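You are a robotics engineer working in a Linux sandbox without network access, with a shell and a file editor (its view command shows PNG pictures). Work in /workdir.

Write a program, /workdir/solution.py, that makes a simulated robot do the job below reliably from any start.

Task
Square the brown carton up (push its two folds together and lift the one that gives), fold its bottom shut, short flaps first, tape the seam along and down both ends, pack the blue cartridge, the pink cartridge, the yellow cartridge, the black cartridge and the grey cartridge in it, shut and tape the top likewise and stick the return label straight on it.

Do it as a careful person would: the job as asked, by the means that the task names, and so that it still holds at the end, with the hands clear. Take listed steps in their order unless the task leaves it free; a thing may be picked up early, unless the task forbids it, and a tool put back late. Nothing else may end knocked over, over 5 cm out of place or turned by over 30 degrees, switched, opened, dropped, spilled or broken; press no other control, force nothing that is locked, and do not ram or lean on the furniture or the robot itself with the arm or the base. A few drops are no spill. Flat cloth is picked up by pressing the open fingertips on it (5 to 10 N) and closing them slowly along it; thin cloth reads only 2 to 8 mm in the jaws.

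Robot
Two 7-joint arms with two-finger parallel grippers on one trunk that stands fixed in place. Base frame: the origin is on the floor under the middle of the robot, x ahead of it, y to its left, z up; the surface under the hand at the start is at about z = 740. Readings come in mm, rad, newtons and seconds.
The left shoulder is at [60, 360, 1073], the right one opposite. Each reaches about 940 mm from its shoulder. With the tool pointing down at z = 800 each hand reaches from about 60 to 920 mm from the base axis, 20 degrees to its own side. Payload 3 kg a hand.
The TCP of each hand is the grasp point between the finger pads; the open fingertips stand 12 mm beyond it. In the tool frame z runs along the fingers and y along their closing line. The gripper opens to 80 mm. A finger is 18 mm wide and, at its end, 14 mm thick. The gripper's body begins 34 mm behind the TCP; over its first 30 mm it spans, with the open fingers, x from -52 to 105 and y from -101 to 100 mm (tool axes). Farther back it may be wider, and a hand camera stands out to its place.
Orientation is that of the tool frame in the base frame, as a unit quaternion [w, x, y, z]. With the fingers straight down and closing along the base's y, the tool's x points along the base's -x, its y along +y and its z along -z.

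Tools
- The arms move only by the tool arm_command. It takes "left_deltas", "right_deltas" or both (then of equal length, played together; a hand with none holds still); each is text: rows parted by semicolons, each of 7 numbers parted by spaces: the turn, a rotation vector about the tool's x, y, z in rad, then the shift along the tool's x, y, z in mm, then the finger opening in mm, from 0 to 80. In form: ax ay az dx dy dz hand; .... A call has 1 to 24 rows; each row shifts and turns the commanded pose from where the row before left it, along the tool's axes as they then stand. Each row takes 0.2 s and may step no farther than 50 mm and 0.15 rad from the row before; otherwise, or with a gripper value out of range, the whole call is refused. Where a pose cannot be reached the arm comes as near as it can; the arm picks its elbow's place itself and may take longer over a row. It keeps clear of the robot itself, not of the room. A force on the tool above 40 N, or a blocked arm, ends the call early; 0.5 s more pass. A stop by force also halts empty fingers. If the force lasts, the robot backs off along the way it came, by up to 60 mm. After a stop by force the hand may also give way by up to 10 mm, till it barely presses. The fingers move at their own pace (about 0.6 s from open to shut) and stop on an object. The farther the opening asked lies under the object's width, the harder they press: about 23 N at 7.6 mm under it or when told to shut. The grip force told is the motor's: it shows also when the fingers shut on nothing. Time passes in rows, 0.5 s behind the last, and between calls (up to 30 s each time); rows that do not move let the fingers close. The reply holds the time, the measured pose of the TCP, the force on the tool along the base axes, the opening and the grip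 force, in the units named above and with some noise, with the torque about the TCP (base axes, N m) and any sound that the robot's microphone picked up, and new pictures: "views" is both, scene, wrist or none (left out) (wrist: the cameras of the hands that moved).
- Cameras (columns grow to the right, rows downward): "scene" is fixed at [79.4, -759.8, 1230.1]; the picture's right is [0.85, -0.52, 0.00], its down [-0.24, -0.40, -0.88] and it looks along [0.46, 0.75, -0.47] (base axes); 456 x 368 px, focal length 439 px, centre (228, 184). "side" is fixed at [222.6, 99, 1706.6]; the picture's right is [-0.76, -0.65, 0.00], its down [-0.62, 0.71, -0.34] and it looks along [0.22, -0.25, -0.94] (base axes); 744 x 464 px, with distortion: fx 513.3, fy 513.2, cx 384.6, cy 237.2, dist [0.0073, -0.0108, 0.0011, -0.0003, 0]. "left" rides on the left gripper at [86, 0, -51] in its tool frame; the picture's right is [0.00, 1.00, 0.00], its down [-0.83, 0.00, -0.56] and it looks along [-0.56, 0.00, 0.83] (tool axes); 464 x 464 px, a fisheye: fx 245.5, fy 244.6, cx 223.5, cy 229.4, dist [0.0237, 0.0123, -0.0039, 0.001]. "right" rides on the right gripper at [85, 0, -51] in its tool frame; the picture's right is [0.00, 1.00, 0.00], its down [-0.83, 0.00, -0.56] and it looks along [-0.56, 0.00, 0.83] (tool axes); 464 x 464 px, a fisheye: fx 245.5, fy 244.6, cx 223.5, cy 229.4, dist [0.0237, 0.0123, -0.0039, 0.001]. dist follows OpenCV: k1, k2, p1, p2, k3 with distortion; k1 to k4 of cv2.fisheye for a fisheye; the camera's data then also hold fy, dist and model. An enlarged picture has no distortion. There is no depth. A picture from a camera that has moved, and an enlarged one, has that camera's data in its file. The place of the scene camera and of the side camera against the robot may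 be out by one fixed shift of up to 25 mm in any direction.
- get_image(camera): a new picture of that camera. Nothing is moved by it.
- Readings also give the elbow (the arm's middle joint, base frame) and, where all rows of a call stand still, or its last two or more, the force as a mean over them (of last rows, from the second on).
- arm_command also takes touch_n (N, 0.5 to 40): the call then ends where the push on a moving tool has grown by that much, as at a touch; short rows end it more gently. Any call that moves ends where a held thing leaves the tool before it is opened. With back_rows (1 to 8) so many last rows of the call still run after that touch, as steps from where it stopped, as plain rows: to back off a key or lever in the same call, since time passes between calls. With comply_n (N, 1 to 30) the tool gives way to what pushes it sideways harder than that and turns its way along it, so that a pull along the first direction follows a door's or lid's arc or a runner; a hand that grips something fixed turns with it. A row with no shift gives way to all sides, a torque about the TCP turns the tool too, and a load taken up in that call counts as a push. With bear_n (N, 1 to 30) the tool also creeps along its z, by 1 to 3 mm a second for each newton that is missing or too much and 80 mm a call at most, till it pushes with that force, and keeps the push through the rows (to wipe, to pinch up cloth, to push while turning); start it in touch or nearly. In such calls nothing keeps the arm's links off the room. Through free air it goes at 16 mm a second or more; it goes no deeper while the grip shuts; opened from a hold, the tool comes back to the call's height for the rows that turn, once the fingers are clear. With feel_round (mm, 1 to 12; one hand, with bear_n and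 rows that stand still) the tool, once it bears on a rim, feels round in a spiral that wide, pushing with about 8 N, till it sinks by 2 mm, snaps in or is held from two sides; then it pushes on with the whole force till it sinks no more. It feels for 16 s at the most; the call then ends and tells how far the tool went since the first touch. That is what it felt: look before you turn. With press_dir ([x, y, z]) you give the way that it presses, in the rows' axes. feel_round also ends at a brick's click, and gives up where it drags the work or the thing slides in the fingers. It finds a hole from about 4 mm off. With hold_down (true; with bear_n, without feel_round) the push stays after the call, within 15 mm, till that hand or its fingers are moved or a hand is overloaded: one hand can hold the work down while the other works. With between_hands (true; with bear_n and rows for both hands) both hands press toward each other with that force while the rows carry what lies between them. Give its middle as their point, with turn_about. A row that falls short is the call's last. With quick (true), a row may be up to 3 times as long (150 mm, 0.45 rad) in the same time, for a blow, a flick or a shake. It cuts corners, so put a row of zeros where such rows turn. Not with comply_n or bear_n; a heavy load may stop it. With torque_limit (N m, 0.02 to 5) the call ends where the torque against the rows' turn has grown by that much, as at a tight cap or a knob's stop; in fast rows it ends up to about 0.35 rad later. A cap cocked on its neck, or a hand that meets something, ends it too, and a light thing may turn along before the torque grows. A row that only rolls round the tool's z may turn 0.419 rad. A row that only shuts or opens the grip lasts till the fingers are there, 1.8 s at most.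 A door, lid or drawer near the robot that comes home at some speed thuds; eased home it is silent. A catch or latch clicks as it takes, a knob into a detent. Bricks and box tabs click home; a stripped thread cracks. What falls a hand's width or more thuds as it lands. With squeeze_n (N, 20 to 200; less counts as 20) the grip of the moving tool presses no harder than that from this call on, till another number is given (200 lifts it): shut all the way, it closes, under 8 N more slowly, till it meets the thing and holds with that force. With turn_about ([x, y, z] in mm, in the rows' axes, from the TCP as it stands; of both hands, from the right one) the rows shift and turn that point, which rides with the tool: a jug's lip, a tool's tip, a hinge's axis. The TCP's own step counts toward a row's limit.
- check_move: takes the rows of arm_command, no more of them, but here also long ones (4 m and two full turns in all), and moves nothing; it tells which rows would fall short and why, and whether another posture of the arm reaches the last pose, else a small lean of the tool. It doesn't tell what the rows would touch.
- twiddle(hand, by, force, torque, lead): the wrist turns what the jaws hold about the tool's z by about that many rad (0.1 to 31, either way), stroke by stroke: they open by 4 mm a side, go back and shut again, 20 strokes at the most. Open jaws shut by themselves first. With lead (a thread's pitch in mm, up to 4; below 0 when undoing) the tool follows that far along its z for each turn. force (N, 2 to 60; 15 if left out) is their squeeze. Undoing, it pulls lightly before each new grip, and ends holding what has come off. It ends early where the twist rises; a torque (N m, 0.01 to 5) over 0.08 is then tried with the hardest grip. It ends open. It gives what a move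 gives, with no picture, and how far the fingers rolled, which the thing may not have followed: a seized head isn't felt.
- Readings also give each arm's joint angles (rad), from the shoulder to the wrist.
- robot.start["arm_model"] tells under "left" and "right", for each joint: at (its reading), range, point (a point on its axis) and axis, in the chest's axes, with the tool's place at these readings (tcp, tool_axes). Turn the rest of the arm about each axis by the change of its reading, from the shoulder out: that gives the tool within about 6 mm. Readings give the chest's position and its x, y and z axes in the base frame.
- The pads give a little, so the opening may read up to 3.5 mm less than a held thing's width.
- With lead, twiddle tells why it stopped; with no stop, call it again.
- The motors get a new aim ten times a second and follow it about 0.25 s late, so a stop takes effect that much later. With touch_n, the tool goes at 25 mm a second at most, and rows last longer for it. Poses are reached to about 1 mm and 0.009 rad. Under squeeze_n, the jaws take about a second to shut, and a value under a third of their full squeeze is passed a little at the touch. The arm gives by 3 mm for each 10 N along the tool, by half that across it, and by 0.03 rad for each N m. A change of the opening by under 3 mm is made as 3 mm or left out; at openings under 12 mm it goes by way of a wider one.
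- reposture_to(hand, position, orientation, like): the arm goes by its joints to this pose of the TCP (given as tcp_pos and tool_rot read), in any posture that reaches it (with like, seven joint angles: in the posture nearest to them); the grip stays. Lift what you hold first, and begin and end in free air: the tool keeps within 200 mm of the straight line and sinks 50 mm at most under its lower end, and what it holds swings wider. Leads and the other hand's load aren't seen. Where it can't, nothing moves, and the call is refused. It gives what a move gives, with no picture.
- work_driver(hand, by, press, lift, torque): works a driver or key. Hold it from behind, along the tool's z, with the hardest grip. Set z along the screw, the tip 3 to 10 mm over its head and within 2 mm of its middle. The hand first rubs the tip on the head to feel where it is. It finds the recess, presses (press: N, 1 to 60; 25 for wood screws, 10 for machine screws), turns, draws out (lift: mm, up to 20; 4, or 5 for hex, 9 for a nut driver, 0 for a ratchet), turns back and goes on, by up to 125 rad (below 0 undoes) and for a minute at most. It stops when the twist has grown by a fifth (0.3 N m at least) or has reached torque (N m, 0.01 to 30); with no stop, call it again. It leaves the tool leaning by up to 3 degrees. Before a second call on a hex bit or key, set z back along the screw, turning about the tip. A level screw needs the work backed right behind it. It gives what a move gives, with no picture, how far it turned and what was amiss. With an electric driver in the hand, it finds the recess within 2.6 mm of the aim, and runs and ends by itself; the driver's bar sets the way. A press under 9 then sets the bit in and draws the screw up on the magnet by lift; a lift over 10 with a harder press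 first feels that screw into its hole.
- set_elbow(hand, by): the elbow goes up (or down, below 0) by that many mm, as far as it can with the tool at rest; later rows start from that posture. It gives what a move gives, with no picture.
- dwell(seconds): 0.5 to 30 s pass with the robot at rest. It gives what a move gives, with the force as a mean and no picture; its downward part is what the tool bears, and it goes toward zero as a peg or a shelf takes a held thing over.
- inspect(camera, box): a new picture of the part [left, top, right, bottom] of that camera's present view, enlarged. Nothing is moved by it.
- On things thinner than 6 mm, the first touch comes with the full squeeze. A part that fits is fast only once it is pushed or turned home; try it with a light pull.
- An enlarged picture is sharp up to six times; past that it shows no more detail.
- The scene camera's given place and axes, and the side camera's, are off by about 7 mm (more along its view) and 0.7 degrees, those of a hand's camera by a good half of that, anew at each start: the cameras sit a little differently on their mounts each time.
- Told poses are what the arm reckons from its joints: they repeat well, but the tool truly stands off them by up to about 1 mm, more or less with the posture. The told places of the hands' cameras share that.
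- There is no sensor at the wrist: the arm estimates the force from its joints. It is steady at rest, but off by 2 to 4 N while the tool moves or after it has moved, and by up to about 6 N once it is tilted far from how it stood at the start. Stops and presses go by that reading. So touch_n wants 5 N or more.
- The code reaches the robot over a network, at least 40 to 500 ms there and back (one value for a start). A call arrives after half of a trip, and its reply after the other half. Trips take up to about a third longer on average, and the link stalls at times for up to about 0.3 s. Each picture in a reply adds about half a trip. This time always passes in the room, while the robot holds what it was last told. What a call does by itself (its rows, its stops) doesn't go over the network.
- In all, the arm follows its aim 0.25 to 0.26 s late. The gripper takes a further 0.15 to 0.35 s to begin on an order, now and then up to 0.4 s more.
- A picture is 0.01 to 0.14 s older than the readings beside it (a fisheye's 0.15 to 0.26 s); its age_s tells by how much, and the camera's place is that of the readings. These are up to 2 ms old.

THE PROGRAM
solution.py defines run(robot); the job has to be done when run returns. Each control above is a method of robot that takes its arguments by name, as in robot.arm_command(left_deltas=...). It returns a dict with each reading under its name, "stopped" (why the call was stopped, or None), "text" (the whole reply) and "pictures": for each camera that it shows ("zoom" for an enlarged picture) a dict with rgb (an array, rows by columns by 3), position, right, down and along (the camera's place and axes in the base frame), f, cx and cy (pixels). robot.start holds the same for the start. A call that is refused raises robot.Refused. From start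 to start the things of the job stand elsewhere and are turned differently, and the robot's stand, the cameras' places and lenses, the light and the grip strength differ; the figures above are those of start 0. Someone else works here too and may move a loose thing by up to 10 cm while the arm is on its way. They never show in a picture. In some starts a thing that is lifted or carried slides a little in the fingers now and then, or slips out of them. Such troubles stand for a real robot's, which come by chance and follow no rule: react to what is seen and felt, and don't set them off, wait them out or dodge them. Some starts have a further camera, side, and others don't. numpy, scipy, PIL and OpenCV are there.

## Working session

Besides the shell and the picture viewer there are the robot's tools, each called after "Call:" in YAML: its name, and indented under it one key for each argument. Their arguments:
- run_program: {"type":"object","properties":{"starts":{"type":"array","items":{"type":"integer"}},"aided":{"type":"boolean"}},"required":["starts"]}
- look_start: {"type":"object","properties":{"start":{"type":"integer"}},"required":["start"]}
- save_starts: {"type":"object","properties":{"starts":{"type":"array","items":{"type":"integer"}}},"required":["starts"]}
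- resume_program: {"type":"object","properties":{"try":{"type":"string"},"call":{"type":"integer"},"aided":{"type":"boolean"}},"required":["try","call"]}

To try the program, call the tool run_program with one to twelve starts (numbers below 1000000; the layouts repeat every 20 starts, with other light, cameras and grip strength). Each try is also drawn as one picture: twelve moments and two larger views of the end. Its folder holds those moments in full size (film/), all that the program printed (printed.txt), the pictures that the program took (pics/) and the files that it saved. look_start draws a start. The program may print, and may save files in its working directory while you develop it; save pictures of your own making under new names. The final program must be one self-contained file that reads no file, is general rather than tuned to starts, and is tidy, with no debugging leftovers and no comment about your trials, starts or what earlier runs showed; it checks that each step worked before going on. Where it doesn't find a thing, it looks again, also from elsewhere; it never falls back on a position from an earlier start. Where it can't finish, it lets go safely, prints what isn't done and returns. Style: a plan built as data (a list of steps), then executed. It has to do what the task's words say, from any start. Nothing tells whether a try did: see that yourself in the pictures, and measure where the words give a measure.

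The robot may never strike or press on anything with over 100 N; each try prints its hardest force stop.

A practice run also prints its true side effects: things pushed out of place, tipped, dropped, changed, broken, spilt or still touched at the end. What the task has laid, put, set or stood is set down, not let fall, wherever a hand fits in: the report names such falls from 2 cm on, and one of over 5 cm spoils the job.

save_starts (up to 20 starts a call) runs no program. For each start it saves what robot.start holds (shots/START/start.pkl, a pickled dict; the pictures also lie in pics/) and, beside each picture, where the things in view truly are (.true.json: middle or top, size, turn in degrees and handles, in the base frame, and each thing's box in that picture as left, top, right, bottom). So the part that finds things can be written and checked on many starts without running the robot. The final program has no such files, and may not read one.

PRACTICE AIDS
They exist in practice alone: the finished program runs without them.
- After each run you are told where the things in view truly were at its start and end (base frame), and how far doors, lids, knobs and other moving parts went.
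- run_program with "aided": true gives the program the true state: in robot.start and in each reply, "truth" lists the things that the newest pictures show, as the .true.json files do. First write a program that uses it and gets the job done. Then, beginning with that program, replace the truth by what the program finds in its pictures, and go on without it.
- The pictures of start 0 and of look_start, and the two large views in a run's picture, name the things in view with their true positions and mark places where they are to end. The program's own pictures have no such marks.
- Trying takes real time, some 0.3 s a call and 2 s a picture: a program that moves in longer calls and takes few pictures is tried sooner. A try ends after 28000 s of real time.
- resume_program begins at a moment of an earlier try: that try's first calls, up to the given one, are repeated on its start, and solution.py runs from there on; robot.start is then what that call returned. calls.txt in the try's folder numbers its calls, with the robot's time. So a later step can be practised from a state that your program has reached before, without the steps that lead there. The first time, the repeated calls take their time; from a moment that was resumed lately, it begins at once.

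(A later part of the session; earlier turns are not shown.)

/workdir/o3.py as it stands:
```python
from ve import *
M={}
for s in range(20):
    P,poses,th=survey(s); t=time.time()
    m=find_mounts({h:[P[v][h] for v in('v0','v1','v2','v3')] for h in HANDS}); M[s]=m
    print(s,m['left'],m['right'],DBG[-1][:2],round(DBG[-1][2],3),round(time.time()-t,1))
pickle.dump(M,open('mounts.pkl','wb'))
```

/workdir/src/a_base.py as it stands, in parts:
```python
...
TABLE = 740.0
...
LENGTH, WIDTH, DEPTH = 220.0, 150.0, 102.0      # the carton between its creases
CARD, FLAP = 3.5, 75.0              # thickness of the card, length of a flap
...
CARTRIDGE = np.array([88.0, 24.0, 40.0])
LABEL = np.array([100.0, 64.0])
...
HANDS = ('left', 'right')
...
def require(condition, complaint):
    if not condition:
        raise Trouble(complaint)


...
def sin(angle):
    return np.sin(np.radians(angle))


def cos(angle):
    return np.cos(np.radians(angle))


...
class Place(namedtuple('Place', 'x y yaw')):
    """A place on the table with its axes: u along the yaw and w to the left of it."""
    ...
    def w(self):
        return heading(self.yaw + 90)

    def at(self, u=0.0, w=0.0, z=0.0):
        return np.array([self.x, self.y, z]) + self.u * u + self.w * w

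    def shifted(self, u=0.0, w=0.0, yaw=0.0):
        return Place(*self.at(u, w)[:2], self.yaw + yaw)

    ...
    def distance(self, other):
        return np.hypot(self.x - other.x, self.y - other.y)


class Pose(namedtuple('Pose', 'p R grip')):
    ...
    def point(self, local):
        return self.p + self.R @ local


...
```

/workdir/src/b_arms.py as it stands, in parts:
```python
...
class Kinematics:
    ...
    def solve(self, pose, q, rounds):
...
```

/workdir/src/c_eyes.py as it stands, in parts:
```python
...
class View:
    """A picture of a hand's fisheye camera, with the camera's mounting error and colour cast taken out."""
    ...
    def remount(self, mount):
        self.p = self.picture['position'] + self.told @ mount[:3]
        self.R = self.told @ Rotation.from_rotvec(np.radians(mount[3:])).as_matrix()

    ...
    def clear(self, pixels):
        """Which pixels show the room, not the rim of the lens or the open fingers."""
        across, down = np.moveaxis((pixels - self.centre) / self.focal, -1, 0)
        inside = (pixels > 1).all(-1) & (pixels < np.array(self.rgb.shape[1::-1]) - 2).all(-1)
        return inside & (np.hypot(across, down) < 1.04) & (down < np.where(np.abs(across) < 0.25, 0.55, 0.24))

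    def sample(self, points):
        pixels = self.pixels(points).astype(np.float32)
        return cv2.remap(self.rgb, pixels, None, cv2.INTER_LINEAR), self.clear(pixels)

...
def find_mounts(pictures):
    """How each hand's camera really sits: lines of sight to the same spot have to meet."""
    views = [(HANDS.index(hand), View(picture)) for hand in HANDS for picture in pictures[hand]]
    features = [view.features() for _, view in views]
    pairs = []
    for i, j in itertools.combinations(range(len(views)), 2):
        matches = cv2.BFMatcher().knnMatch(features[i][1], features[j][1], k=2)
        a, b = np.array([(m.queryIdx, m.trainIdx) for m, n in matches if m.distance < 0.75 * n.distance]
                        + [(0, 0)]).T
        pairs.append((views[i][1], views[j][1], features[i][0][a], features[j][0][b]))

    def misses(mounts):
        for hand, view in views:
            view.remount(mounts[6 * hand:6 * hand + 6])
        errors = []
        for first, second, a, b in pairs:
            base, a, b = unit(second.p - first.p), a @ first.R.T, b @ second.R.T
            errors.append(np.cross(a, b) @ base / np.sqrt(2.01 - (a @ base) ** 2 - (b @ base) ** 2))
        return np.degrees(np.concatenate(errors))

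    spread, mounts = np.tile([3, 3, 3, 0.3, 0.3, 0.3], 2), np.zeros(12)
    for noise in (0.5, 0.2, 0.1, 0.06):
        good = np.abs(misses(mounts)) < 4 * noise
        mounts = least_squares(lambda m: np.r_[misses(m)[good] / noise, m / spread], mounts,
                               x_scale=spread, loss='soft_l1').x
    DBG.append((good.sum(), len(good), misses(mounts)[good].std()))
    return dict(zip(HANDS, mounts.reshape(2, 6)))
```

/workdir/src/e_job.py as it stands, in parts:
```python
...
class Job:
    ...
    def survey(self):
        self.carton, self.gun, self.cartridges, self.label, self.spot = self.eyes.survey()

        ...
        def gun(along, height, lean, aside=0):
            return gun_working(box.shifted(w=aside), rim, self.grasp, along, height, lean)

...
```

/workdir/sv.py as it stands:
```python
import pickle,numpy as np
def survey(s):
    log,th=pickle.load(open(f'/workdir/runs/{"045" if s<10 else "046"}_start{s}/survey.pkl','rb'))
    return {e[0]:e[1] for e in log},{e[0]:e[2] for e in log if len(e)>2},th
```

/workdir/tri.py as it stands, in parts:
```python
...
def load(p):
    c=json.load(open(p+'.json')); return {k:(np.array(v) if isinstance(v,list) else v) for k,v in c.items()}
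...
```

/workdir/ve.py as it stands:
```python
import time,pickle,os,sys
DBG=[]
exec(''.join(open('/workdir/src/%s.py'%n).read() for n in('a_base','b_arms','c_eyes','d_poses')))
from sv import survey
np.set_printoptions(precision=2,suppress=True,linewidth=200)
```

View /workdir/v/m.png

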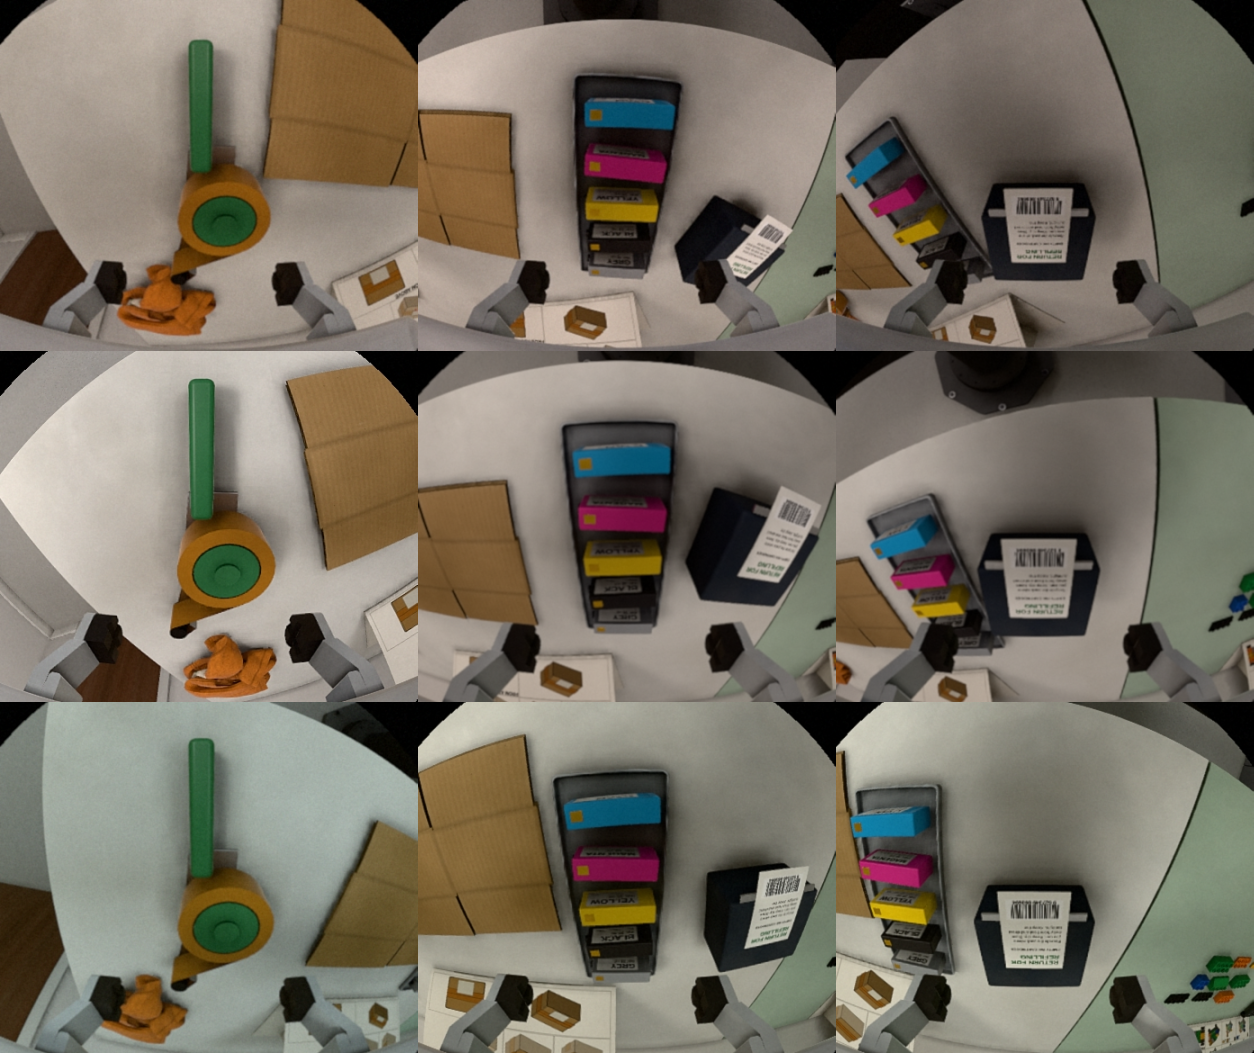

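```bash
cd /workdir; for d in runs/045_start{0,1,2,3,4,9} runs/046_start1{0,9} runs/05[3-7]* runs/06[5-7]* runs/07*; do echo $d $(stat -c %y $d/solution.py | cut -c12-19) $(stat -c %y $(ls -tr $d/*.bin $d/*.pkl 2>/dev/null| head -1) 2>/dev/null| cut -c12-19) $(stat -c %y $d/film.png | cut -c12-19) $(tail -1 $d/calls.txt); done; nproc
```

```text
runs/045_start0 16:17:54 16:18:23 00:00:00 10 20.0 s arm_command
runs/045_start1 16:17:18 16:17:45 00:00:00 10 16.9 s arm_command
runs/045_start2 16:17:53 16:18:20 00:00:00 10 19.0 s arm_command
runs/045_start3 16:18:19 16:18:43 00:00:00 9 16.2 s arm_command
runs/045_start4 16:18:23 16:18:52 00:00:00 10 22.5 s arm_command
runs/045_start9 16:17:50 16:18:18 00:00:00 10 20.1 s arm_command
runs/046_start10 16:19:44 16:20:13 00:00:00 10 20.1 s arm_command
runs/046_start19 16:20:22 16:20:45 00:00:00 10 19.2 s arm_command
runs/053_start0 16:57:09 16:58:18 00:00:00 101 182.8 s get_image
runs/054_start0 16:59:55 16:59:56 00:00:00 116 216.3 s get_image
runs/055_start0 17:02:49 17:03:58 00:00:00 119 226.5 s get_image
runs/056_start0 17:05:30 17:05:54 00:00:00 120 227.4 s get_image
runs/057_start0 17:08:50 17:08:51 00:00:00 145 296.9 s inspect
runs/065_start0 17:41:40 17:41:42 00:00:00 267 529.1 s arm_command
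runs/066_start0 17:44:52 17:46:24 00:00:00 317 622.6 s get_image
runs/067_start0 17:49:33 17:50:14 00:00:00 362 764.1 s inspect
runs/070_start0 18:05:12 18:05:13 00:00:00 388 811.3 s get_image
runs/071_start0 18:07:52 18:09:07 00:00:00 407 839.7 s get_image
2
```

```bash
cd /workdir; cat >> src/c_eyes.py <<'E'

def soft(value, low, high):
    return np.clip((value - low) / (high - low), 0, 1)


def shares(rgb):
    return np.moveaxis(rgb / (rgb.sum(-1, keepdims=True) + 0.02), -1, 0)


def brown(rgb):
    r, g, b = shares(rgb)
    return soft(r - b, 0.04, 0.19) * soft(g - b, -0.01, 0.02) * soft(r - g, -0.01, 0.01)


def green(rgb):
    r, g, b = shares(rgb)
    return soft(g - r, 0.02, 0.11) * soft(g - b, -0.01, 0.01)


def grid(place, z, half, mm):
    """Points of a level square about a place; rows run along its u and columns along its w."""
    steps = np.arange(-int(half / mm), int(half / mm) + 1) * mm
    return place.at(z=z) + steps[:, None, None] * place.u + steps[None, :, None] * place.w


class Chart:
    """Where a view shows one colour, cast onto a level plane."""

    def __init__(self, view, colour, place, z, half, mm):
        points = grid(place._replace(yaw=0), z, half, mm)
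        rgb, clear = view.sample(points)
        self.view, self.p, self.R, self.corner, self.mm = view, view.p, view.R, points[0, 0], mm
        self.clear = clear.astype(np.float32)
        self.mask = colour(rgb) * self.clear

    def draw(self, solids):
        """The outline that convex solids would have in this chart."""
        canvas = np.zeros(np.multiply(self.mask.shape, 3), np.uint8)
        for corners in solids:
            rays = (corners - self.view.p) @ self.view.R @ self.R.T
            hits = self.p + rays * (self.corner[2] - self.p[2]) / np.minimum(rays[:, 2:], -1)
            outline = np.int32(((hits - self.corner)[:, 1::-1] / self.mm * 3 + 1) * 16)
            cv2.fillConvexPoly(canvas, cv2.convexHull(outline), 255, shift=4)
        return cv2.resize(canvas, self.mask.shape, interpolation=cv2.INTER_AREA) * self.clear / 255

    def misfit(self, solids, blur):
        stride = max(1, int(blur / self.mm))
        errors = cv2.GaussianBlur(self.draw(solids) - self.mask, None, blur / self.mm)
        return errors[::stride, ::stride].ravel() * stride * self.mm

    def agreement(self, solids):
        """The part of the outline that has the colour inside it and not outside it."""
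        drawn, ring = self.draw(solids), np.ones((2 * int(7 / self.mm) + 1,) * 2, np.uint8)
        inner, outer = drawn - cv2.erode(drawn, ring), (cv2.dilate(drawn, ring) - drawn) * self.clear
        return (inner * self.mask).sum() / (inner.sum() + 1) - (outer * self.mask).sum() / (outer.sum() + 1)


def search(charts, shape, centre, yaws):
    """The place near the charts' centre at which a shape covers their colour best."""
    best = -np.inf, centre
    for yaw in yaws:
        score = 0
        for chart in charts:
            drawn = chart.draw(shape(centre._replace(yaw=yaw)))
            pattern = 2 * drawn - cv2.dilate(drawn, np.ones((2 * int(15 / chart.mm) + 1,) * 2, np.uint8))
            score = score + cv2.filter2D(chart.mask - 0.4 * chart.clear, -1, pattern, borderType=cv2.BORDER_CONSTANT)
        spot = np.unravel_index(score.argmax(), score.shape)
        if score[spot] > best[0]:
            best = score[spot], Place(*(chart.corner[:2] + np.multiply(spot, chart.mm)), yaw)
    return best[1]


def fit(charts, shape, guess, spread, blurs=(12, 6, 3, 1.5)):
    """Adjust the numbers that describe a shape till its outlines match the charts."""
    guess, spread = np.array(guess, float), np.array(spread, float)

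    def errors(values, blur):
        solids = shape(values)
        return np.concatenate([chart.misfit(solids, blur) for chart in charts] + [(values - guess) / spread])

    values = guess
    for blur in blurs:
        for _ in range(4):
            steps = np.diag(np.minimum(spread / 3, max(1, blur / 3)))
            slopes = np.array([(errors(values + step, blur) - errors(values - step, blur)) / (2 * step.max())
                               for step in steps])
            change = -np.linalg.solve(slopes @ slopes.T, slopes @ errors(values, blur))
            values = values + change / max(1, np.abs(change).max() / (3 * blur))
            if np.abs(change).max() < blur / 8:
                break
    return values


# ------------------------------------------------------------------ shapes of the things

def solid(origin, *edges):
    """The corners of a block that three edges span."""
    return origin + np.array(list(itertools.product((0, 1), repeat=3))) @ np.array(edges)


def block(place, length, width, low, high):
    return solid(place.at(-length / 2, -width / 2, low), place.u * length, place.w * width, Z * (high - low))


def flat_shape(flat):
    return [block(flat, LENGTH + WIDTH + 2, DEPTH + 2 * FLAP - 1, TABLE + 1, TABLE + 8)]


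def gun_shape(gun):
    hub = [gun.at(120 + 33 * cos(angle), 24 + 33 * sin(angle), TABLE + 54) for angle in range(0, 360, 15)]
    return [block(gun, 122, 19.5, TABLE + 18, TABLE + 43), np.array(hub)]

E
cat >> ve.py <<'E'
M=pickle.load(open('/workdir/mounts.pkl','rb'))
def white_of(view):
    rgb,ok=view.sample(grid(Place(620,view.p[1],0),TABLE,180,4)); px=rgb[ok]; b=px.sum(1)
    return np.median(px[(b>np.percentile(b,60))&(np.ptp(px,axis=1)<0.12*b)],0)
def overlay(chart,solids,z=None):
    n=chart.mask.shape[0]; pts=chart.corner+np.arange(n)[:,None,None]*X*chart.mm+np.arange(n)[None,:,None]*Y*chart.mm
    rgb=np.uint8(np.clip(chart.view.sample(pts)[0]*200,0,255))[...,::-1].copy()
    d=chart.draw(solids); e=(d>0.5)&(cv2.erode(d,np.ones((3,3)))<=0.5); rgb[e]=(255,0,255)
    return rgb
E
cat > o5.py <<'E'
from ve import *
E=[];MM={}
for s in range(20):
    P,poses,th=survey(s); t=time.time()
    c=th['brown carton']; F=Place(*c['centre'][:2],c['yaw']).shifted(75)
    W={h:white_of(View(P['v2'][h])) for h in HANDS}; out=[]
    V={h:[View(P[v][h],np.zeros(6),W[h]) for v in('v0','v1','v2','v3')] for h in HANDS}
    c0=Place(550,-260,0)
    f0=search([Chart(V['right'][k],brown,c0,748,450,6) for k in(0,2)],flat_shape,c0,range(-180,0,6))
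    def err(v): d=Place(*v[:3]).at()-F.at(); return [d@F.u,d@F.w,v[2]-F.yaw]
    out+=err(f0)
    for mode in(0,1):
        for h in HANDS:
            for v in V[h]: v.remount(M[s][h]*mode)
        ch=[Chart(V['right'][2],brown,f0,748,240,2)]
        out+=err(fit(ch,lambda v:flat_shape(Place(*v)),f0,[50,50,20]))
    for h in HANDS:
        for v in V[h]: v.remount(np.zeros(6))
    ch=[Chart(v,brown,f0,748,240,2) for h in HANDS for v in V[h]]
    def shape(x):
        for i,h in enumerate(HANDS):
            for v in V[h]: v.remount(x[3+6*i:9+6*i])
        return flat_shape(Place(*x[:3]))
    x=fit(ch,shape,[*f0]+[0]*12,[50,50,20]+[3,3,3,.3,.3,.3]*2,(6,3,1.5)); out+=err(x)
    MM[s]=dict(zip(HANDS,x[3:].reshape(2,6)))
    print(s,np.round(out,1),np.round(x[3:],1),round(time.time()-t,1)); E.append(out+list(x[3:]))
E=np.array(E); print(E.mean(0)); print(E.std(0)); pickle.dump(MM,open('mounts2.pkl','wb'))
E
python3 o5.py
```

```text
0 [ 4.2  2.5  0.   0.3  3.7 -0.  -1.2  0.3 -0.2  0.8 -1.7  0.5] [  4.3   2.5 -13.3  -0.1  -0.5   0.2  -4.4  -3.3 -18.2  -0.4   0.3  -0.2] 2.1
1 [ 3.4 -1.2 -1.   0.2 -1.4 -0.5  1.   3.7 -0.1  3.1 -0.8  0.1] [  4.9   8.5  -7.7   0.3   0.2   0.2 -10.6  -1.5  -9.2  -0.4   1.   -0. ] 2.0
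2 [ 0.5 -3.6 -3.   2.3 -3.5 -0.5 -0.2  0.7 -0.3  2.  -2.7  0.4] [  7.5  -1.1  -2.9  -0.2  -0.2   0.3 -13.3  -3.4 -14.2  -0.7   1.4  -0.4] 2.1
3 [-4.2  2.4  3.  -5.4  1.9  0.3 -1.6  0.  -0.1  1.5  0.9  0.3] [  8.3   6.9   0.7   0.   -0.3   0.2 -16.7   2.2  -5.2   0.7   1.1   0.6] 2.0
4 [ 5.   1.8  2.   7.2 -0.4 -0.5  1.6 -0.9 -0.5  2.1 -1.3  0.4] [ 5.2  4.9 13.1  0.4 -0.3 -0.4 -7.  -1.3 -6.1 -0.1  1.2 -0.2] 1.2
5 [ 4.3 -3.9 -3.   1.7 -5.3 -0.4 -0.4  0.3 -0.3  3.4  0.3  0.7] [ 3.7  3.1  5.1  0.5 -0.4 -0.5 -6.8 11.1 -1.8  0.7  0.6 -0.5] 2.4
6 [ 3.9 -1.7  2.   2.7 -2.  -0.1  0.2  1.4 -0.2  0.6 -2.4  0.2] [  7.2  -0.4   3.5   0.2  -0.7  -0.4  -6.6   8.5 -12.8   0.9   0.8   0.1] 2.3
7 [-5.3  1.5 -1.  -4.6  3.2  0.6  0.3  2.1  0.4  1.3 -0.1  0.6] [  3.3  -3.1  -6.4  -0.1   0.1  -0.1 -13.4  -1.4  -6.7   0.1   0.7   0.4] 2.4
8 [ 8.5  4.8 -2.   7.1  3.6 -0.6 -1.6  1.9 -0.   1.7  0.5  1. ] [  5.2   5.6  -6.4   0.   -0.2  -0.2   0.5  -6.  -13.4  -1.    1.   -1. ] 2.2
9 [ 2.6  1.3 -2.   1.8  2.5 -0.9  0.3 -1.5 -0.9  0.  -2.3  0. ] [ 5.4 -3.6 -0.7 -0.1 -0.8 -0.3 -5.3 -0.6 -3.9  0.3  0.6 -0.5] 2.4
10 [ 2.9 -1.9 -2.   0.4 -2.1 -0.7  1.1  2.1 -0.4  1.3 -2.6 -0.3] [  7.1   0.8  -4.5   0.7  -0.3  -0.3 -10.   -3.1 -11.3  -0.6   0.9   0.1] 2.3
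11 [ 1.4 -4.7  3.  -0.3 -2.6 -0.1  2.1  2.   0.3  1.8 -0.8  0.5] [  2.5  -3.2  -3.   -0.5   0.8   0.5  -9.7   3.5 -10.7  -0.1   1.   -0.3] 2.4
12 [-2.8  2.2  3.  -1.9  1.6 -0.6  0.2  0.4 -0.7 -0.6 -2.4 -0.5] [ 7.7 -2.9 -0.5 -1.1 -0.2  0.5 -4.4 -5.3 -8.4 -0.3  0.1  0.3] 1.9
13 [  0.5 -11.9   3.    3.5  -8.6   0.1   2.1   0.7  -0.1  -0.4  -1.6  -0. ] [ 2.9  4.4 -0.2 -0.3 -0.   0.2 -7.3  3.  -6.3 -0.4  1.   0.7] 2.4
14 [-2.  -2.5 -2.  -4.7 -0.1  0.1  0.4  3.2  0.3  0.9  0.2  0.6] [  0.8   6.7  -5.3   0.4  -0.4   0.4 -14.4   0.7  -9.1  -0.1   0.8  -0. ] 1.8
15 [ 0.4  3.2 -1.  -4.7  3.8 -0.8  1.  -1.  -0.7  3.6 -1.8  0.3] [  3.6  -3.1   2.    0.4   0.1   0.2 -11.9  -8.6 -18.5  -0.6   0.8  -0.6] 2.2
16 [ 2.3 -5.6  1.   1.8 -1.8  0.2  0.6  0.7  0.   1.9  3.5  0.6] [  2.3   9.7  -9.4   0.5   0.2  -0.1  -7.4   6.6 -12.    0.3   0.7   0.2] 2.0
17 [-3.5 -3.   1.  -2.8 -2.1 -0.2  0.   0.4 -0.7  1.2 -1.   0. ] [ 1.1  0.5  2.2  0.5  0.   0.3 -4.4 -8.8 -1.3 -1.   0.1  0.2] 2.1
18 [ 7.6  1.  -2.   7.4  1.7  0.1  1.8  3.9  0.4  2.9 -0.1  0.9] [ -0.7   6.2 -12.8   0.3   0.1   0.6  -8.   -5.4  -7.1  -0.8   1.4  -0.3] 1.9
19 [-1.9 -3.4  1.  -0.3 -2.1  0.4  1.5  2.7  0.4  2.3 -3.1  0.7] [  1.8   4.7  -6.   -0.1  -0.1   1.  -10.9  -8.1 -11.9  -0.9   0.7   0.2] 1.9
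[ 1.38 -1.14  0.    0.58 -0.5  -0.22  0.45  1.15 -0.17  1.57 -0.97  0.35  4.2   2.36 -2.63  0.1  -0.14  0.12 -8.6  -1.07 -9.4  -0.22  0.81 -0.06]
[3.72 3.82 2.1  3.81 3.21 0.42 1.08 1.48 0.38 1.14 1.55 0.38 2.48 4.2  6.14 0.41 0.35 0.39 4.05 5.43 4.67 0.56 0.34 0.42]
```

```bash
cd /workdir; sed -i 's/np.tile(\[3, 3, 3, 0.3, 0.3, 0.3\], 2)/np.tile([3, 3, 6, 0.35, 0.35, 0.35], 2)/' src/c_eyes.py; python3 o3.py >/dev/null
cat > o5.py <<'E'
from ve import *
E=[];ims=[];G=[]
for s in range(20):
    P,poses,th=survey(s); t=time.time()
    c=th['brown carton']; F=Place(*c['centre'][:2],c['yaw']).shifted(75)
    W={h:white_of(View(P['v2'][h])) for h in HANDS}; out=[]
    V={h:[View(P[v][h],M[s][h],W[h]) for v in('v0','v1','v2','v3')] for h in HANDS}
    def err(v): d=Place(*v[:3]).at()-F.at(); return [d@F.u,d@F.w,v[2]-F.yaw]
    def shape(v): return [block(Place(*v[:3]),v[3],v[4],741,748)]
    for k in(0,1,2,3):
        ch=[Chart(V['right'][k],brown,F,748,240,2)]
        x=fit(ch,shape,[*F,372,251],[50,50,20,20,20]); out+=err(x)+list(x[3:])
    E.append(out)
    if s<3: ims.append(overlay(Chart(V['right'][2],brown,F,748,210,1),shape(x)))
    g=th.get('green tape gun')
    c0=Place(550,-600,0); ch=[Chart(v,green,c0,784,350,4) for v in V['right'][:3]]
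    g0=search(ch,gun_shape,c0,range(-180,180,8))
    if 'g2' in P:
        v=View(P['g2']['right'],M[s]['right'],W['right']); ch=[Chart(v,green,g0.shifted(50),784,170,1)]
        def gs(x):
            gun=Place(*x[:3]); hub = [gun.at(x[3] + x[5] * cos(angle), x[4] + x[5] * sin(angle), TABLE + 54) for angle in range(0, 360, 15)]
            return [block(gun, x[6], x[7], TABLE + 18, TABLE + 43), np.array(hub)]
        x=fit(ch,gs,[*g0,120,24,33,122,19.5],[50,50,20,9,9,9,9,9]); gp=Place(*x[:3]); d=np.array(g['centre'])-gp.at()
        G.append([d@gp.u,d@gp.w,gp.yaw-g['yaw'],*x[3:],ch[0].agreement(gs(x)),gp.distance(g0)])
        if s<3: ims.append(cv2.resize(overlay(ch[0],gs(x)),(421,421)))
E=np.array(E); print(E.mean(0)); print(E.std(0)); G=np.array(G); print(G.mean(0),G.std(0),sep='\n')
cv2.imwrite('v/m.png',np.vstack([np.hstack(ims[::2]),np.hstack(ims[1::2])]))
E
python3 o5.py
```

```text
[  0.81   0.99   0.54 363.5  248.38  -0.37   1.44   0.07 361.86 249.83   0.47   1.15  -0.17 363.46 249.21   1.8    1.7    0.39 366.43 249.76]
[1.01 1.45 0.36 2.25 1.66 1.71 1.26 0.39 2.79 1.65 0.98 1.47 0.38 2.04 1.6  1.8  1.35 0.39 2.14 1.51]
[ 85.98  17.45   0.03 123.31  26.93  36.31 128.17  21.16   0.96   4.48]
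[1.92 1.05 0.4  0.98 0.22 0.34 1.1  0.24 0.   2.32]
```

View /workdir/v/m.png

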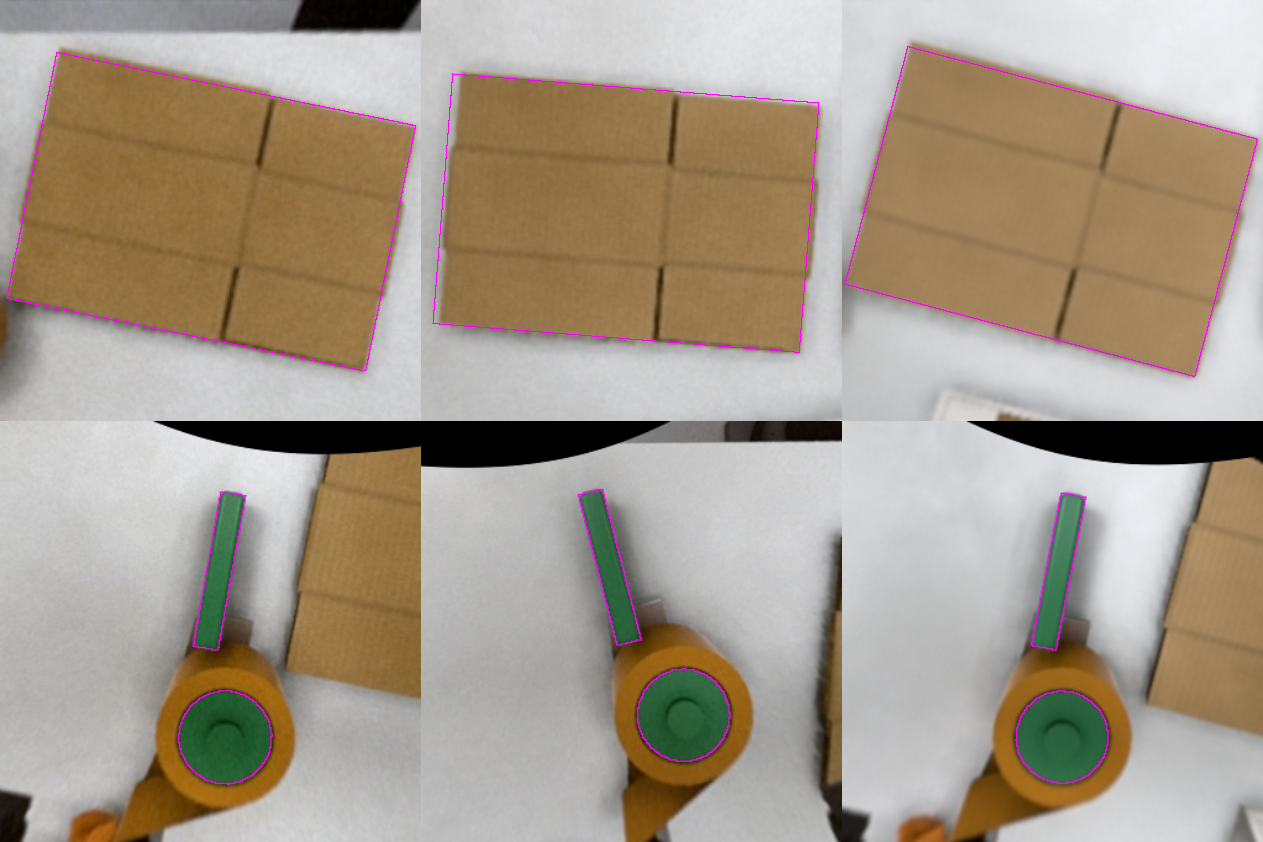

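```bash
cd /workdir; python3 - <<'E'
s=open('src/c_eyes.py').read()
s=s.replace("(down < np.where(np.abs(across) < 0.25, 0.55, 0.24))","(down < 0.25)").replace("not the rim of the lens or the open fingers","not the rim of the lens or the fingers")
a=s.index("# ------------------------------------------------------------------ shapes")
s=s[:a]+'''def rectangles(view, centre, reach, size, z, mm, yaws):
    """Level rectangles of a size that have an edge on every side, as (contrast, place), the clearest first."""
    length, width = np.int32(np.round(np.divide(size, 2 * mm)))
    step, found = max(1, round(2 / mm)), []
    for yaw in yaws:
        points = grid(centre._replace(yaw=yaw), z, reach + size[0] / 2 + 5, mm)
        rgb, clear = view.sample(points)
        image, sides = np.log(rgb + 0.05), []
        for axis, half, other in ((0, length, width), (1, width, length)):
            jump = (np.roll(image, step, axis) - np.roll(image, -step, axis)) * clear[..., None]
            along = 2 * int(other * 0.85) + 1
            edge = np.linalg.norm(cv2.blur(jump, (along, step | 1) if axis == 0 else (step | 1, along)), axis=-1)
            sides += [np.roll(edge, half, axis), np.roll(edge, -half, axis)]
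        score = len(sides) / sum(1 / (side + 0.01) for side in sides)
        score *= np.linalg.norm(points - centre.at(z=z), axis=-1) <= reach
        peaks = (score == cv2.dilate(score, np.ones((2 * width + 1,) * 2, np.uint8))) & (score > 0.1)
        found += [(value, Place(*point[:2], yaw)) for value, point in zip(score[peaks], points[peaks])]
    distinct = []
    for contrast, place in sorted(found, reverse=True):
        if all(place.distance(other) > size[1] * 0.9 for _, other in distinct):
            distinct.append((contrast, place))
    return distinct


def colour_of(view, place, z, size):
    """The usual colour within a level rectangle, and how much it varies."""
    u, w = np.meshgrid(*(np.linspace(-0.36, 0.36, 11) * extent for extent in size))
    rgb = view.sample(place.at(z=z) + u[..., None] * place.u + w[..., None] * place.w)[0].reshape(-1, 3)
    usual = np.median(rgb, 0)
    return usual, np.percentile(np.abs(np.log(rgb + 0.05) - np.log(usual + 0.05)).max(1), 60)


def colour_name(rgb):
    r, g, b = shares(rgb)
    if max(r, g, b) - min(r, g, b) < 0.12:
        return 'plain'
    if b > g > r and b - r > 0.2:
        return 'blue'
    if r > b > g:
        return 'pink'
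    return 'yellow' if g - b > 0.2 and r - g < 0.12 else None


def table_edge(view, near):
    """The place on the table's front edge that is level with a place on it."""
    best = None
    for yaw in range(-12, 13):
        points = grid(Place(near.x - 200, near.y, yaw), TABLE, 400, 3)
        rgb, clear = view.sample(points)
        light = np.log(rgb.sum(-1) + 0.05)
        rise = np.percentile((np.roll(light, -2, 0) - np.roll(light, 2, 0)) * clear, 40, axis=1)
        middle = points[:, len(points) // 2]
        rise *= (middle[:, 0] > 150) & (middle[:, 0] < near.x - 80)
        DBG.append(rise)
        edges = np.flatnonzero((rise > 0.1) & (rise >= np.roll(rise, 1)) & (rise >= np.roll(rise, -1)))
        for row in edges[-1:]:
            option = round(middle[row, 0] / 30) + rise[row], Place(*middle[row, :2], yaw)
            best = max(best or option, option)
    require(best, "the table's edge is not to be seen")
    return best[1]


'''+s[a:]
s=s.replace("LENGTH + WIDTH + 2, DEPTH + 2 * FLAP - 1,","364, 249.5,").replace("120 + 33 * cos(angle), 24 + 33 * sin(angle)","122 + 36.3 * cos(angle), 26.5 + 36.3 * sin(angle)").replace("block(gun, 122, 19.5,","block(gun.shifted(-1.3, -0.4), 128, 21,")
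open('src/c_eyes.py','w').write(s)
E
python3 o3.py | awk 'NR<4'
cat > o6.py <<'E'
from ve import *
E=[];ims=[];G=[]
for s in range(20):
    P,poses,th=survey(s); t=time.time()
    c=th['brown carton']; F=Place(*c['centre'][:2],c['yaw']).shifted(75)
    W={h:white_of(View(P['v2'][h])) for h in HANDS}; out=[]
    V={h:[View(P[v][h],M[s][h],W[h]) for v in('v0','v1','v2','v3')] for h in HANDS}
    v=V['left'][2]
    R=rectangles(v,Place(550,50,0),300,CARTRIDGE[:2],784,2,range(-180,0,6))
    names=('blue','pink','yellow','black','grey'); T={n:Place(*th[n+' cartridge']['centre'][:2],th[n+' cartridge']['yaw']) for n in names}
    txt=[]
    for sc,p in R[:12]:
        col,var=colour_of(v,p,784,CARTRIDGE[:2]); n=min(T,key=lambda n:T[n].distance(p)); d=T[n].distance(p)
        if var<0.3 and colour_name(col) or d<10: txt.append('%s%s:%.2f/%.2f/%.2f'%(n[:3]+'%d'%d if d<10 else 'X',str(colour_name(col))[:2],sc,col.mean(),var))
    L=rectangles(v,Place(550,200,0),250,LABEL,815,2,range(-90,90,4)); l=th['return label']; Lt=Place(*l['centre'][:2],l['yaw']+90)
    e=[table_edge(V['right'][k],F) for k in(0,2)]
    print(s,' '.join(txt),'| L',[(round(float(sc),2),int(p.distance(Lt))) for sc,p in L[:2]],[(int(q.x),q.yaw) for q in e],int(min(p.x for p in T.values())-e[0].x),round(time.time()-t,1))
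E
python3 o6.py
```

```text
0 [  1.5    3.15 -11.45  -0.24  -0.27   0.33] [  3.01   0.17 -14.49  -0.13  -0.35   0.13] (np.int64(566), 1531) 0.097 2.5
1 [-0.74  3.31 -4.81 -0.15  0.76 -0.08] [ 0.13 -0.17  0.79 -0.18 -0.09  0.05] (np.int64(595), 1406) 0.102 2.3
2 [ 5.   -3.26  3.51 -0.7  -0.29  0.19] [-1.71  1.19 -2.54 -0.44  0.3  -0.17] (np.int64(478), 1372) 0.099 2.0
0 blu4bl:0.94/0.65/0.08 yel2ye:0.86/0.81/0.06 gre1pl:0.78/0.71/0.03 pin3pi:0.74/0.69/0.05 Xpl:0.64/0.23/0.29 bla5pl:0.56/0.37/0.07 | L [(1.2, 20), (0.93, 174)] [(243, 0), (243, 0)] 101 2.6
1 yel2ye:0.84/0.89/0.08 blu3bl:0.78/0.78/0.08 pin3pi:0.67/0.82/0.03 bla6pl:0.64/0.32/0.08 gre4pl:0.62/0.81/0.02 Xpl:0.41/0.98/0.28 Xpl:0.41/0.48/0.17 | L [(0.77, 157), (0.66, 194)] [(249, 0), (249, 0)] 117 2.4
2 yel1ye:0.74/0.90/0.08 blu1bl:0.71/0.79/0.08 pin0pi:0.63/0.83/0.06 Xpl:0.57/0.30/0.23 bla1pl:0.53/0.36/0.09 gre1pl:0.51/0.78/0.03 | L [(0.79, 22), (0.64, 142)] [(296, 0), (296, 0)] 96 2.4
3 yel2ye:0.87/0.65/0.09 blu2bl:0.79/0.72/0.05 pin2pi:0.66/0.67/0.03 Xpl:0.59/0.18/0.13 Xpl:0.55/0.33/0.10 Xpl:0.52/0.76/0.26 Xpl:0.44/0.09/0.11 Xpl:0.40/0.11/0.29 Xpl:0.40/0.20/0.09 | L [(1.05, 2), (0.52, 135)] [(445, 0), (445, 0)] 118 2.4
4 yel2ye:0.90/0.84/0.06 gre1pl:0.86/0.66/0.05 bla2pl:0.82/0.21/0.08 pin1pi:0.69/0.81/0.05 blu1bl:0.68/0.78/0.05 Xpl:0.52/0.51/0.28 Xpl:0.47/0.50/0.21 | L [(1.08, 25), (0.91, 211)] [(345, 0), (345, 0)] 115 2.4
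5 yel2ye:0.76/0.87/0.05 blu2bl:0.70/0.77/0.06 Xpl:0.63/0.25/0.30 pin0pi:0.58/0.81/0.04 gre2pl:0.53/0.78/0.01 Xpl:0.51/0.54/0.11 Xpl:0.45/0.26/0.24 Xpl:0.45/0.26/0.05 | L [(0.83, 146), (0.6, 209)] [(300, 0), (297, 1)] 93 2.4
6 yel1ye:0.95/0.92/0.08 bla3pl:0.83/0.29/0.07 gre2pl:0.79/0.79/0.03 pin2pi:0.71/0.86/0.04 blu0bl:0.62/0.83/0.07 Xpl:0.57/0.28/0.25 Xpl:0.55/0.67/0.06 Xpl:0.47/0.93/0.23 | L [(1.19, 24), (0.83, 220)] [(345, 0), (345, 0)] 102 2.5
7 yel2ye:0.95/0.89/0.10 bla1pl:0.92/0.25/0.09 gre3pl:0.81/0.75/0.03 pin1pi:0.78/0.85/0.05 blu1bl:0.72/0.82/0.07 Xpl:0.56/0.11/0.25 Xpl:0.50/0.59/0.09 | L [(0.93, 183), (0.87, 20)] [(346, 0), (346, 0)] 110 2.6
8 yel2ye:1.15/0.90/0.10 pin1pi:0.86/0.84/0.05 blu0bl:0.83/0.82/0.07 bla2pl:0.70/0.23/0.11 Xpl:0.66/0.57/0.07 gre3pl:0.65/0.78/0.02 Xpl:0.58/0.52/0.24 Xbl:0.50/0.82/0.10 | L [(0.9, 160), (0.8, 277)] [(244, 1), (247, 1)] 195 2.5
9 yel1ye:0.76/0.94/0.11 gre1pl:0.64/0.79/0.02 pin1pi:0.58/0.89/0.08 blu1bl:0.53/0.87/0.09 bla9pl:0.44/0.30/0.07 Xpl:0.42/0.34/0.24 Xpl:0.39/0.62/0.09 | L [(0.89, 24), (0.66, 138)] [(291, -1), (294, -1)] 147 2.5
10 blu2bl:0.89/0.71/0.07 yel1ye:0.87/0.85/0.07 gre1pl:0.77/0.79/0.02 bla4pl:0.77/0.38/0.12 pin2pi:0.75/0.76/0.05 Xpl:0.68/0.79/0.27 Xpl:0.66/0.32/0.26 | L [(0.79, 0), (0.78, 190)] [(249, 1), (252, 1)] 70 2.5
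11 yel1ye:1.17/0.87/0.07 blu1bl:1.03/0.74/0.08 gre1pl:0.90/0.80/0.01 pin2pi:0.89/0.78/0.04 bla2pl:0.84/0.29/0.08 Xpl:0.78/0.26/0.25 Xpl:0.47/0.48/0.22 | L [(0.87, 0), (0.82, 166)] [(296, 0), (299, 0)] 79 3.0
12 yel1ye:1.08/0.91/0.10 blu2bl:0.96/0.79/0.09 pin1pi:0.91/0.83/0.04 gre1pl:0.81/0.80/0.03 Xpl:0.75/0.28/0.28 bla1pl:0.64/0.31/0.08 | L [(1.32, 23), (1.0, 175)] [(242, 0), (242, 0)] 146 2.6
13 yel3ye:1.06/0.81/0.10 gre5pl:0.85/0.70/0.05 pin7pi:0.83/0.68/0.07 blu8bl:0.75/0.66/0.08 Xpl:0.61/0.19/0.20 Xpl:0.56/0.02/0.09 bla9pl:0.55/0.34/0.12 Xpl:0.53/0.23/0.28 | L [(0.73, 187), (0.71, 148)] [(247, 0), (247, 0)] 105 2.6
14 yel3ye:0.92/0.90/0.09 gre5pl:0.82/0.74/0.04 bla2pl:0.73/0.26/0.09 blu2bl:0.66/0.84/0.06 pin3pi:0.63/0.87/0.05 Xpl:0.52/0.41/0.28 Xpl:0.46/0.55/0.22 | L [(0.89, 2), (0.79, 144)] [(349, 0), (349, 0)] 112 2.8
15 yel1ye:0.89/0.87/0.10 blu1bl:0.73/0.74/0.08 pin0pi:0.72/0.78/0.05 gre1pl:0.66/0.79/0.03 bla1pl:0.50/0.33/0.14 | L [(0.71, 160), (0.59, 20)] [(245, 0), (242, 0)] 97 2.5
16 yel1ye:0.80/0.68/0.10 pin2pi:0.58/0.69/0.03 blu2bl:0.55/0.73/0.07 Xpl:0.47/0.38/0.08 Xpl:0.46/0.16/0.09 Xpl:0.40/0.16/0.10 Xpl:0.36/0.22/0.29 Xpl:0.35/0.19/0.13 Xpl:0.35/0.18/0.07 Xpl:0.34/0.30/0.09 | L [(0.93, 22), (0.47, 156)] [(442, 0), (442, 0)] 106 2.4
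17 yel0ye:1.24/0.88/0.12 bla1pl:1.23/0.18/0.08 pin1pi:0.84/0.84/0.06 blu0bl:0.80/0.82/0.09 Xpl:0.64/0.50/0.11 Xpl:0.59/1.01/0.23 Xpl:0.59/0.32/0.19 | L [(1.29, 22), (0.88, 143)] [(346, 1), (349, 0)] 135 2.4
18 yel6ye:1.12/0.88/0.10 gre8pl:1.00/0.80/0.03 blu6bl:0.91/0.72/0.10 pin6pi:0.84/0.79/0.06 Xpl:0.63/0.42/0.19 bla7pl:0.60/0.31/0.07 Xpl:0.60/0.24/0.22 | L [(1.24, 28), (0.79, 186)] [(297, 0), (297, 0)] 48 2.3
19 blu2bl:0.89/0.74/0.08 yel2ye:0.87/0.91/0.05 pin2pi:0.74/0.80/0.04 gre0pl:0.72/0.76/0.04 bla8pl:0.66/0.45/0.04 Xpl:0.63/0.31/0.26 Xpl:0.55/0.86/0.21 | L [(1.14, 24), (0.93, 177)] [(244, 0), (247, 1)] 100 2.3
```

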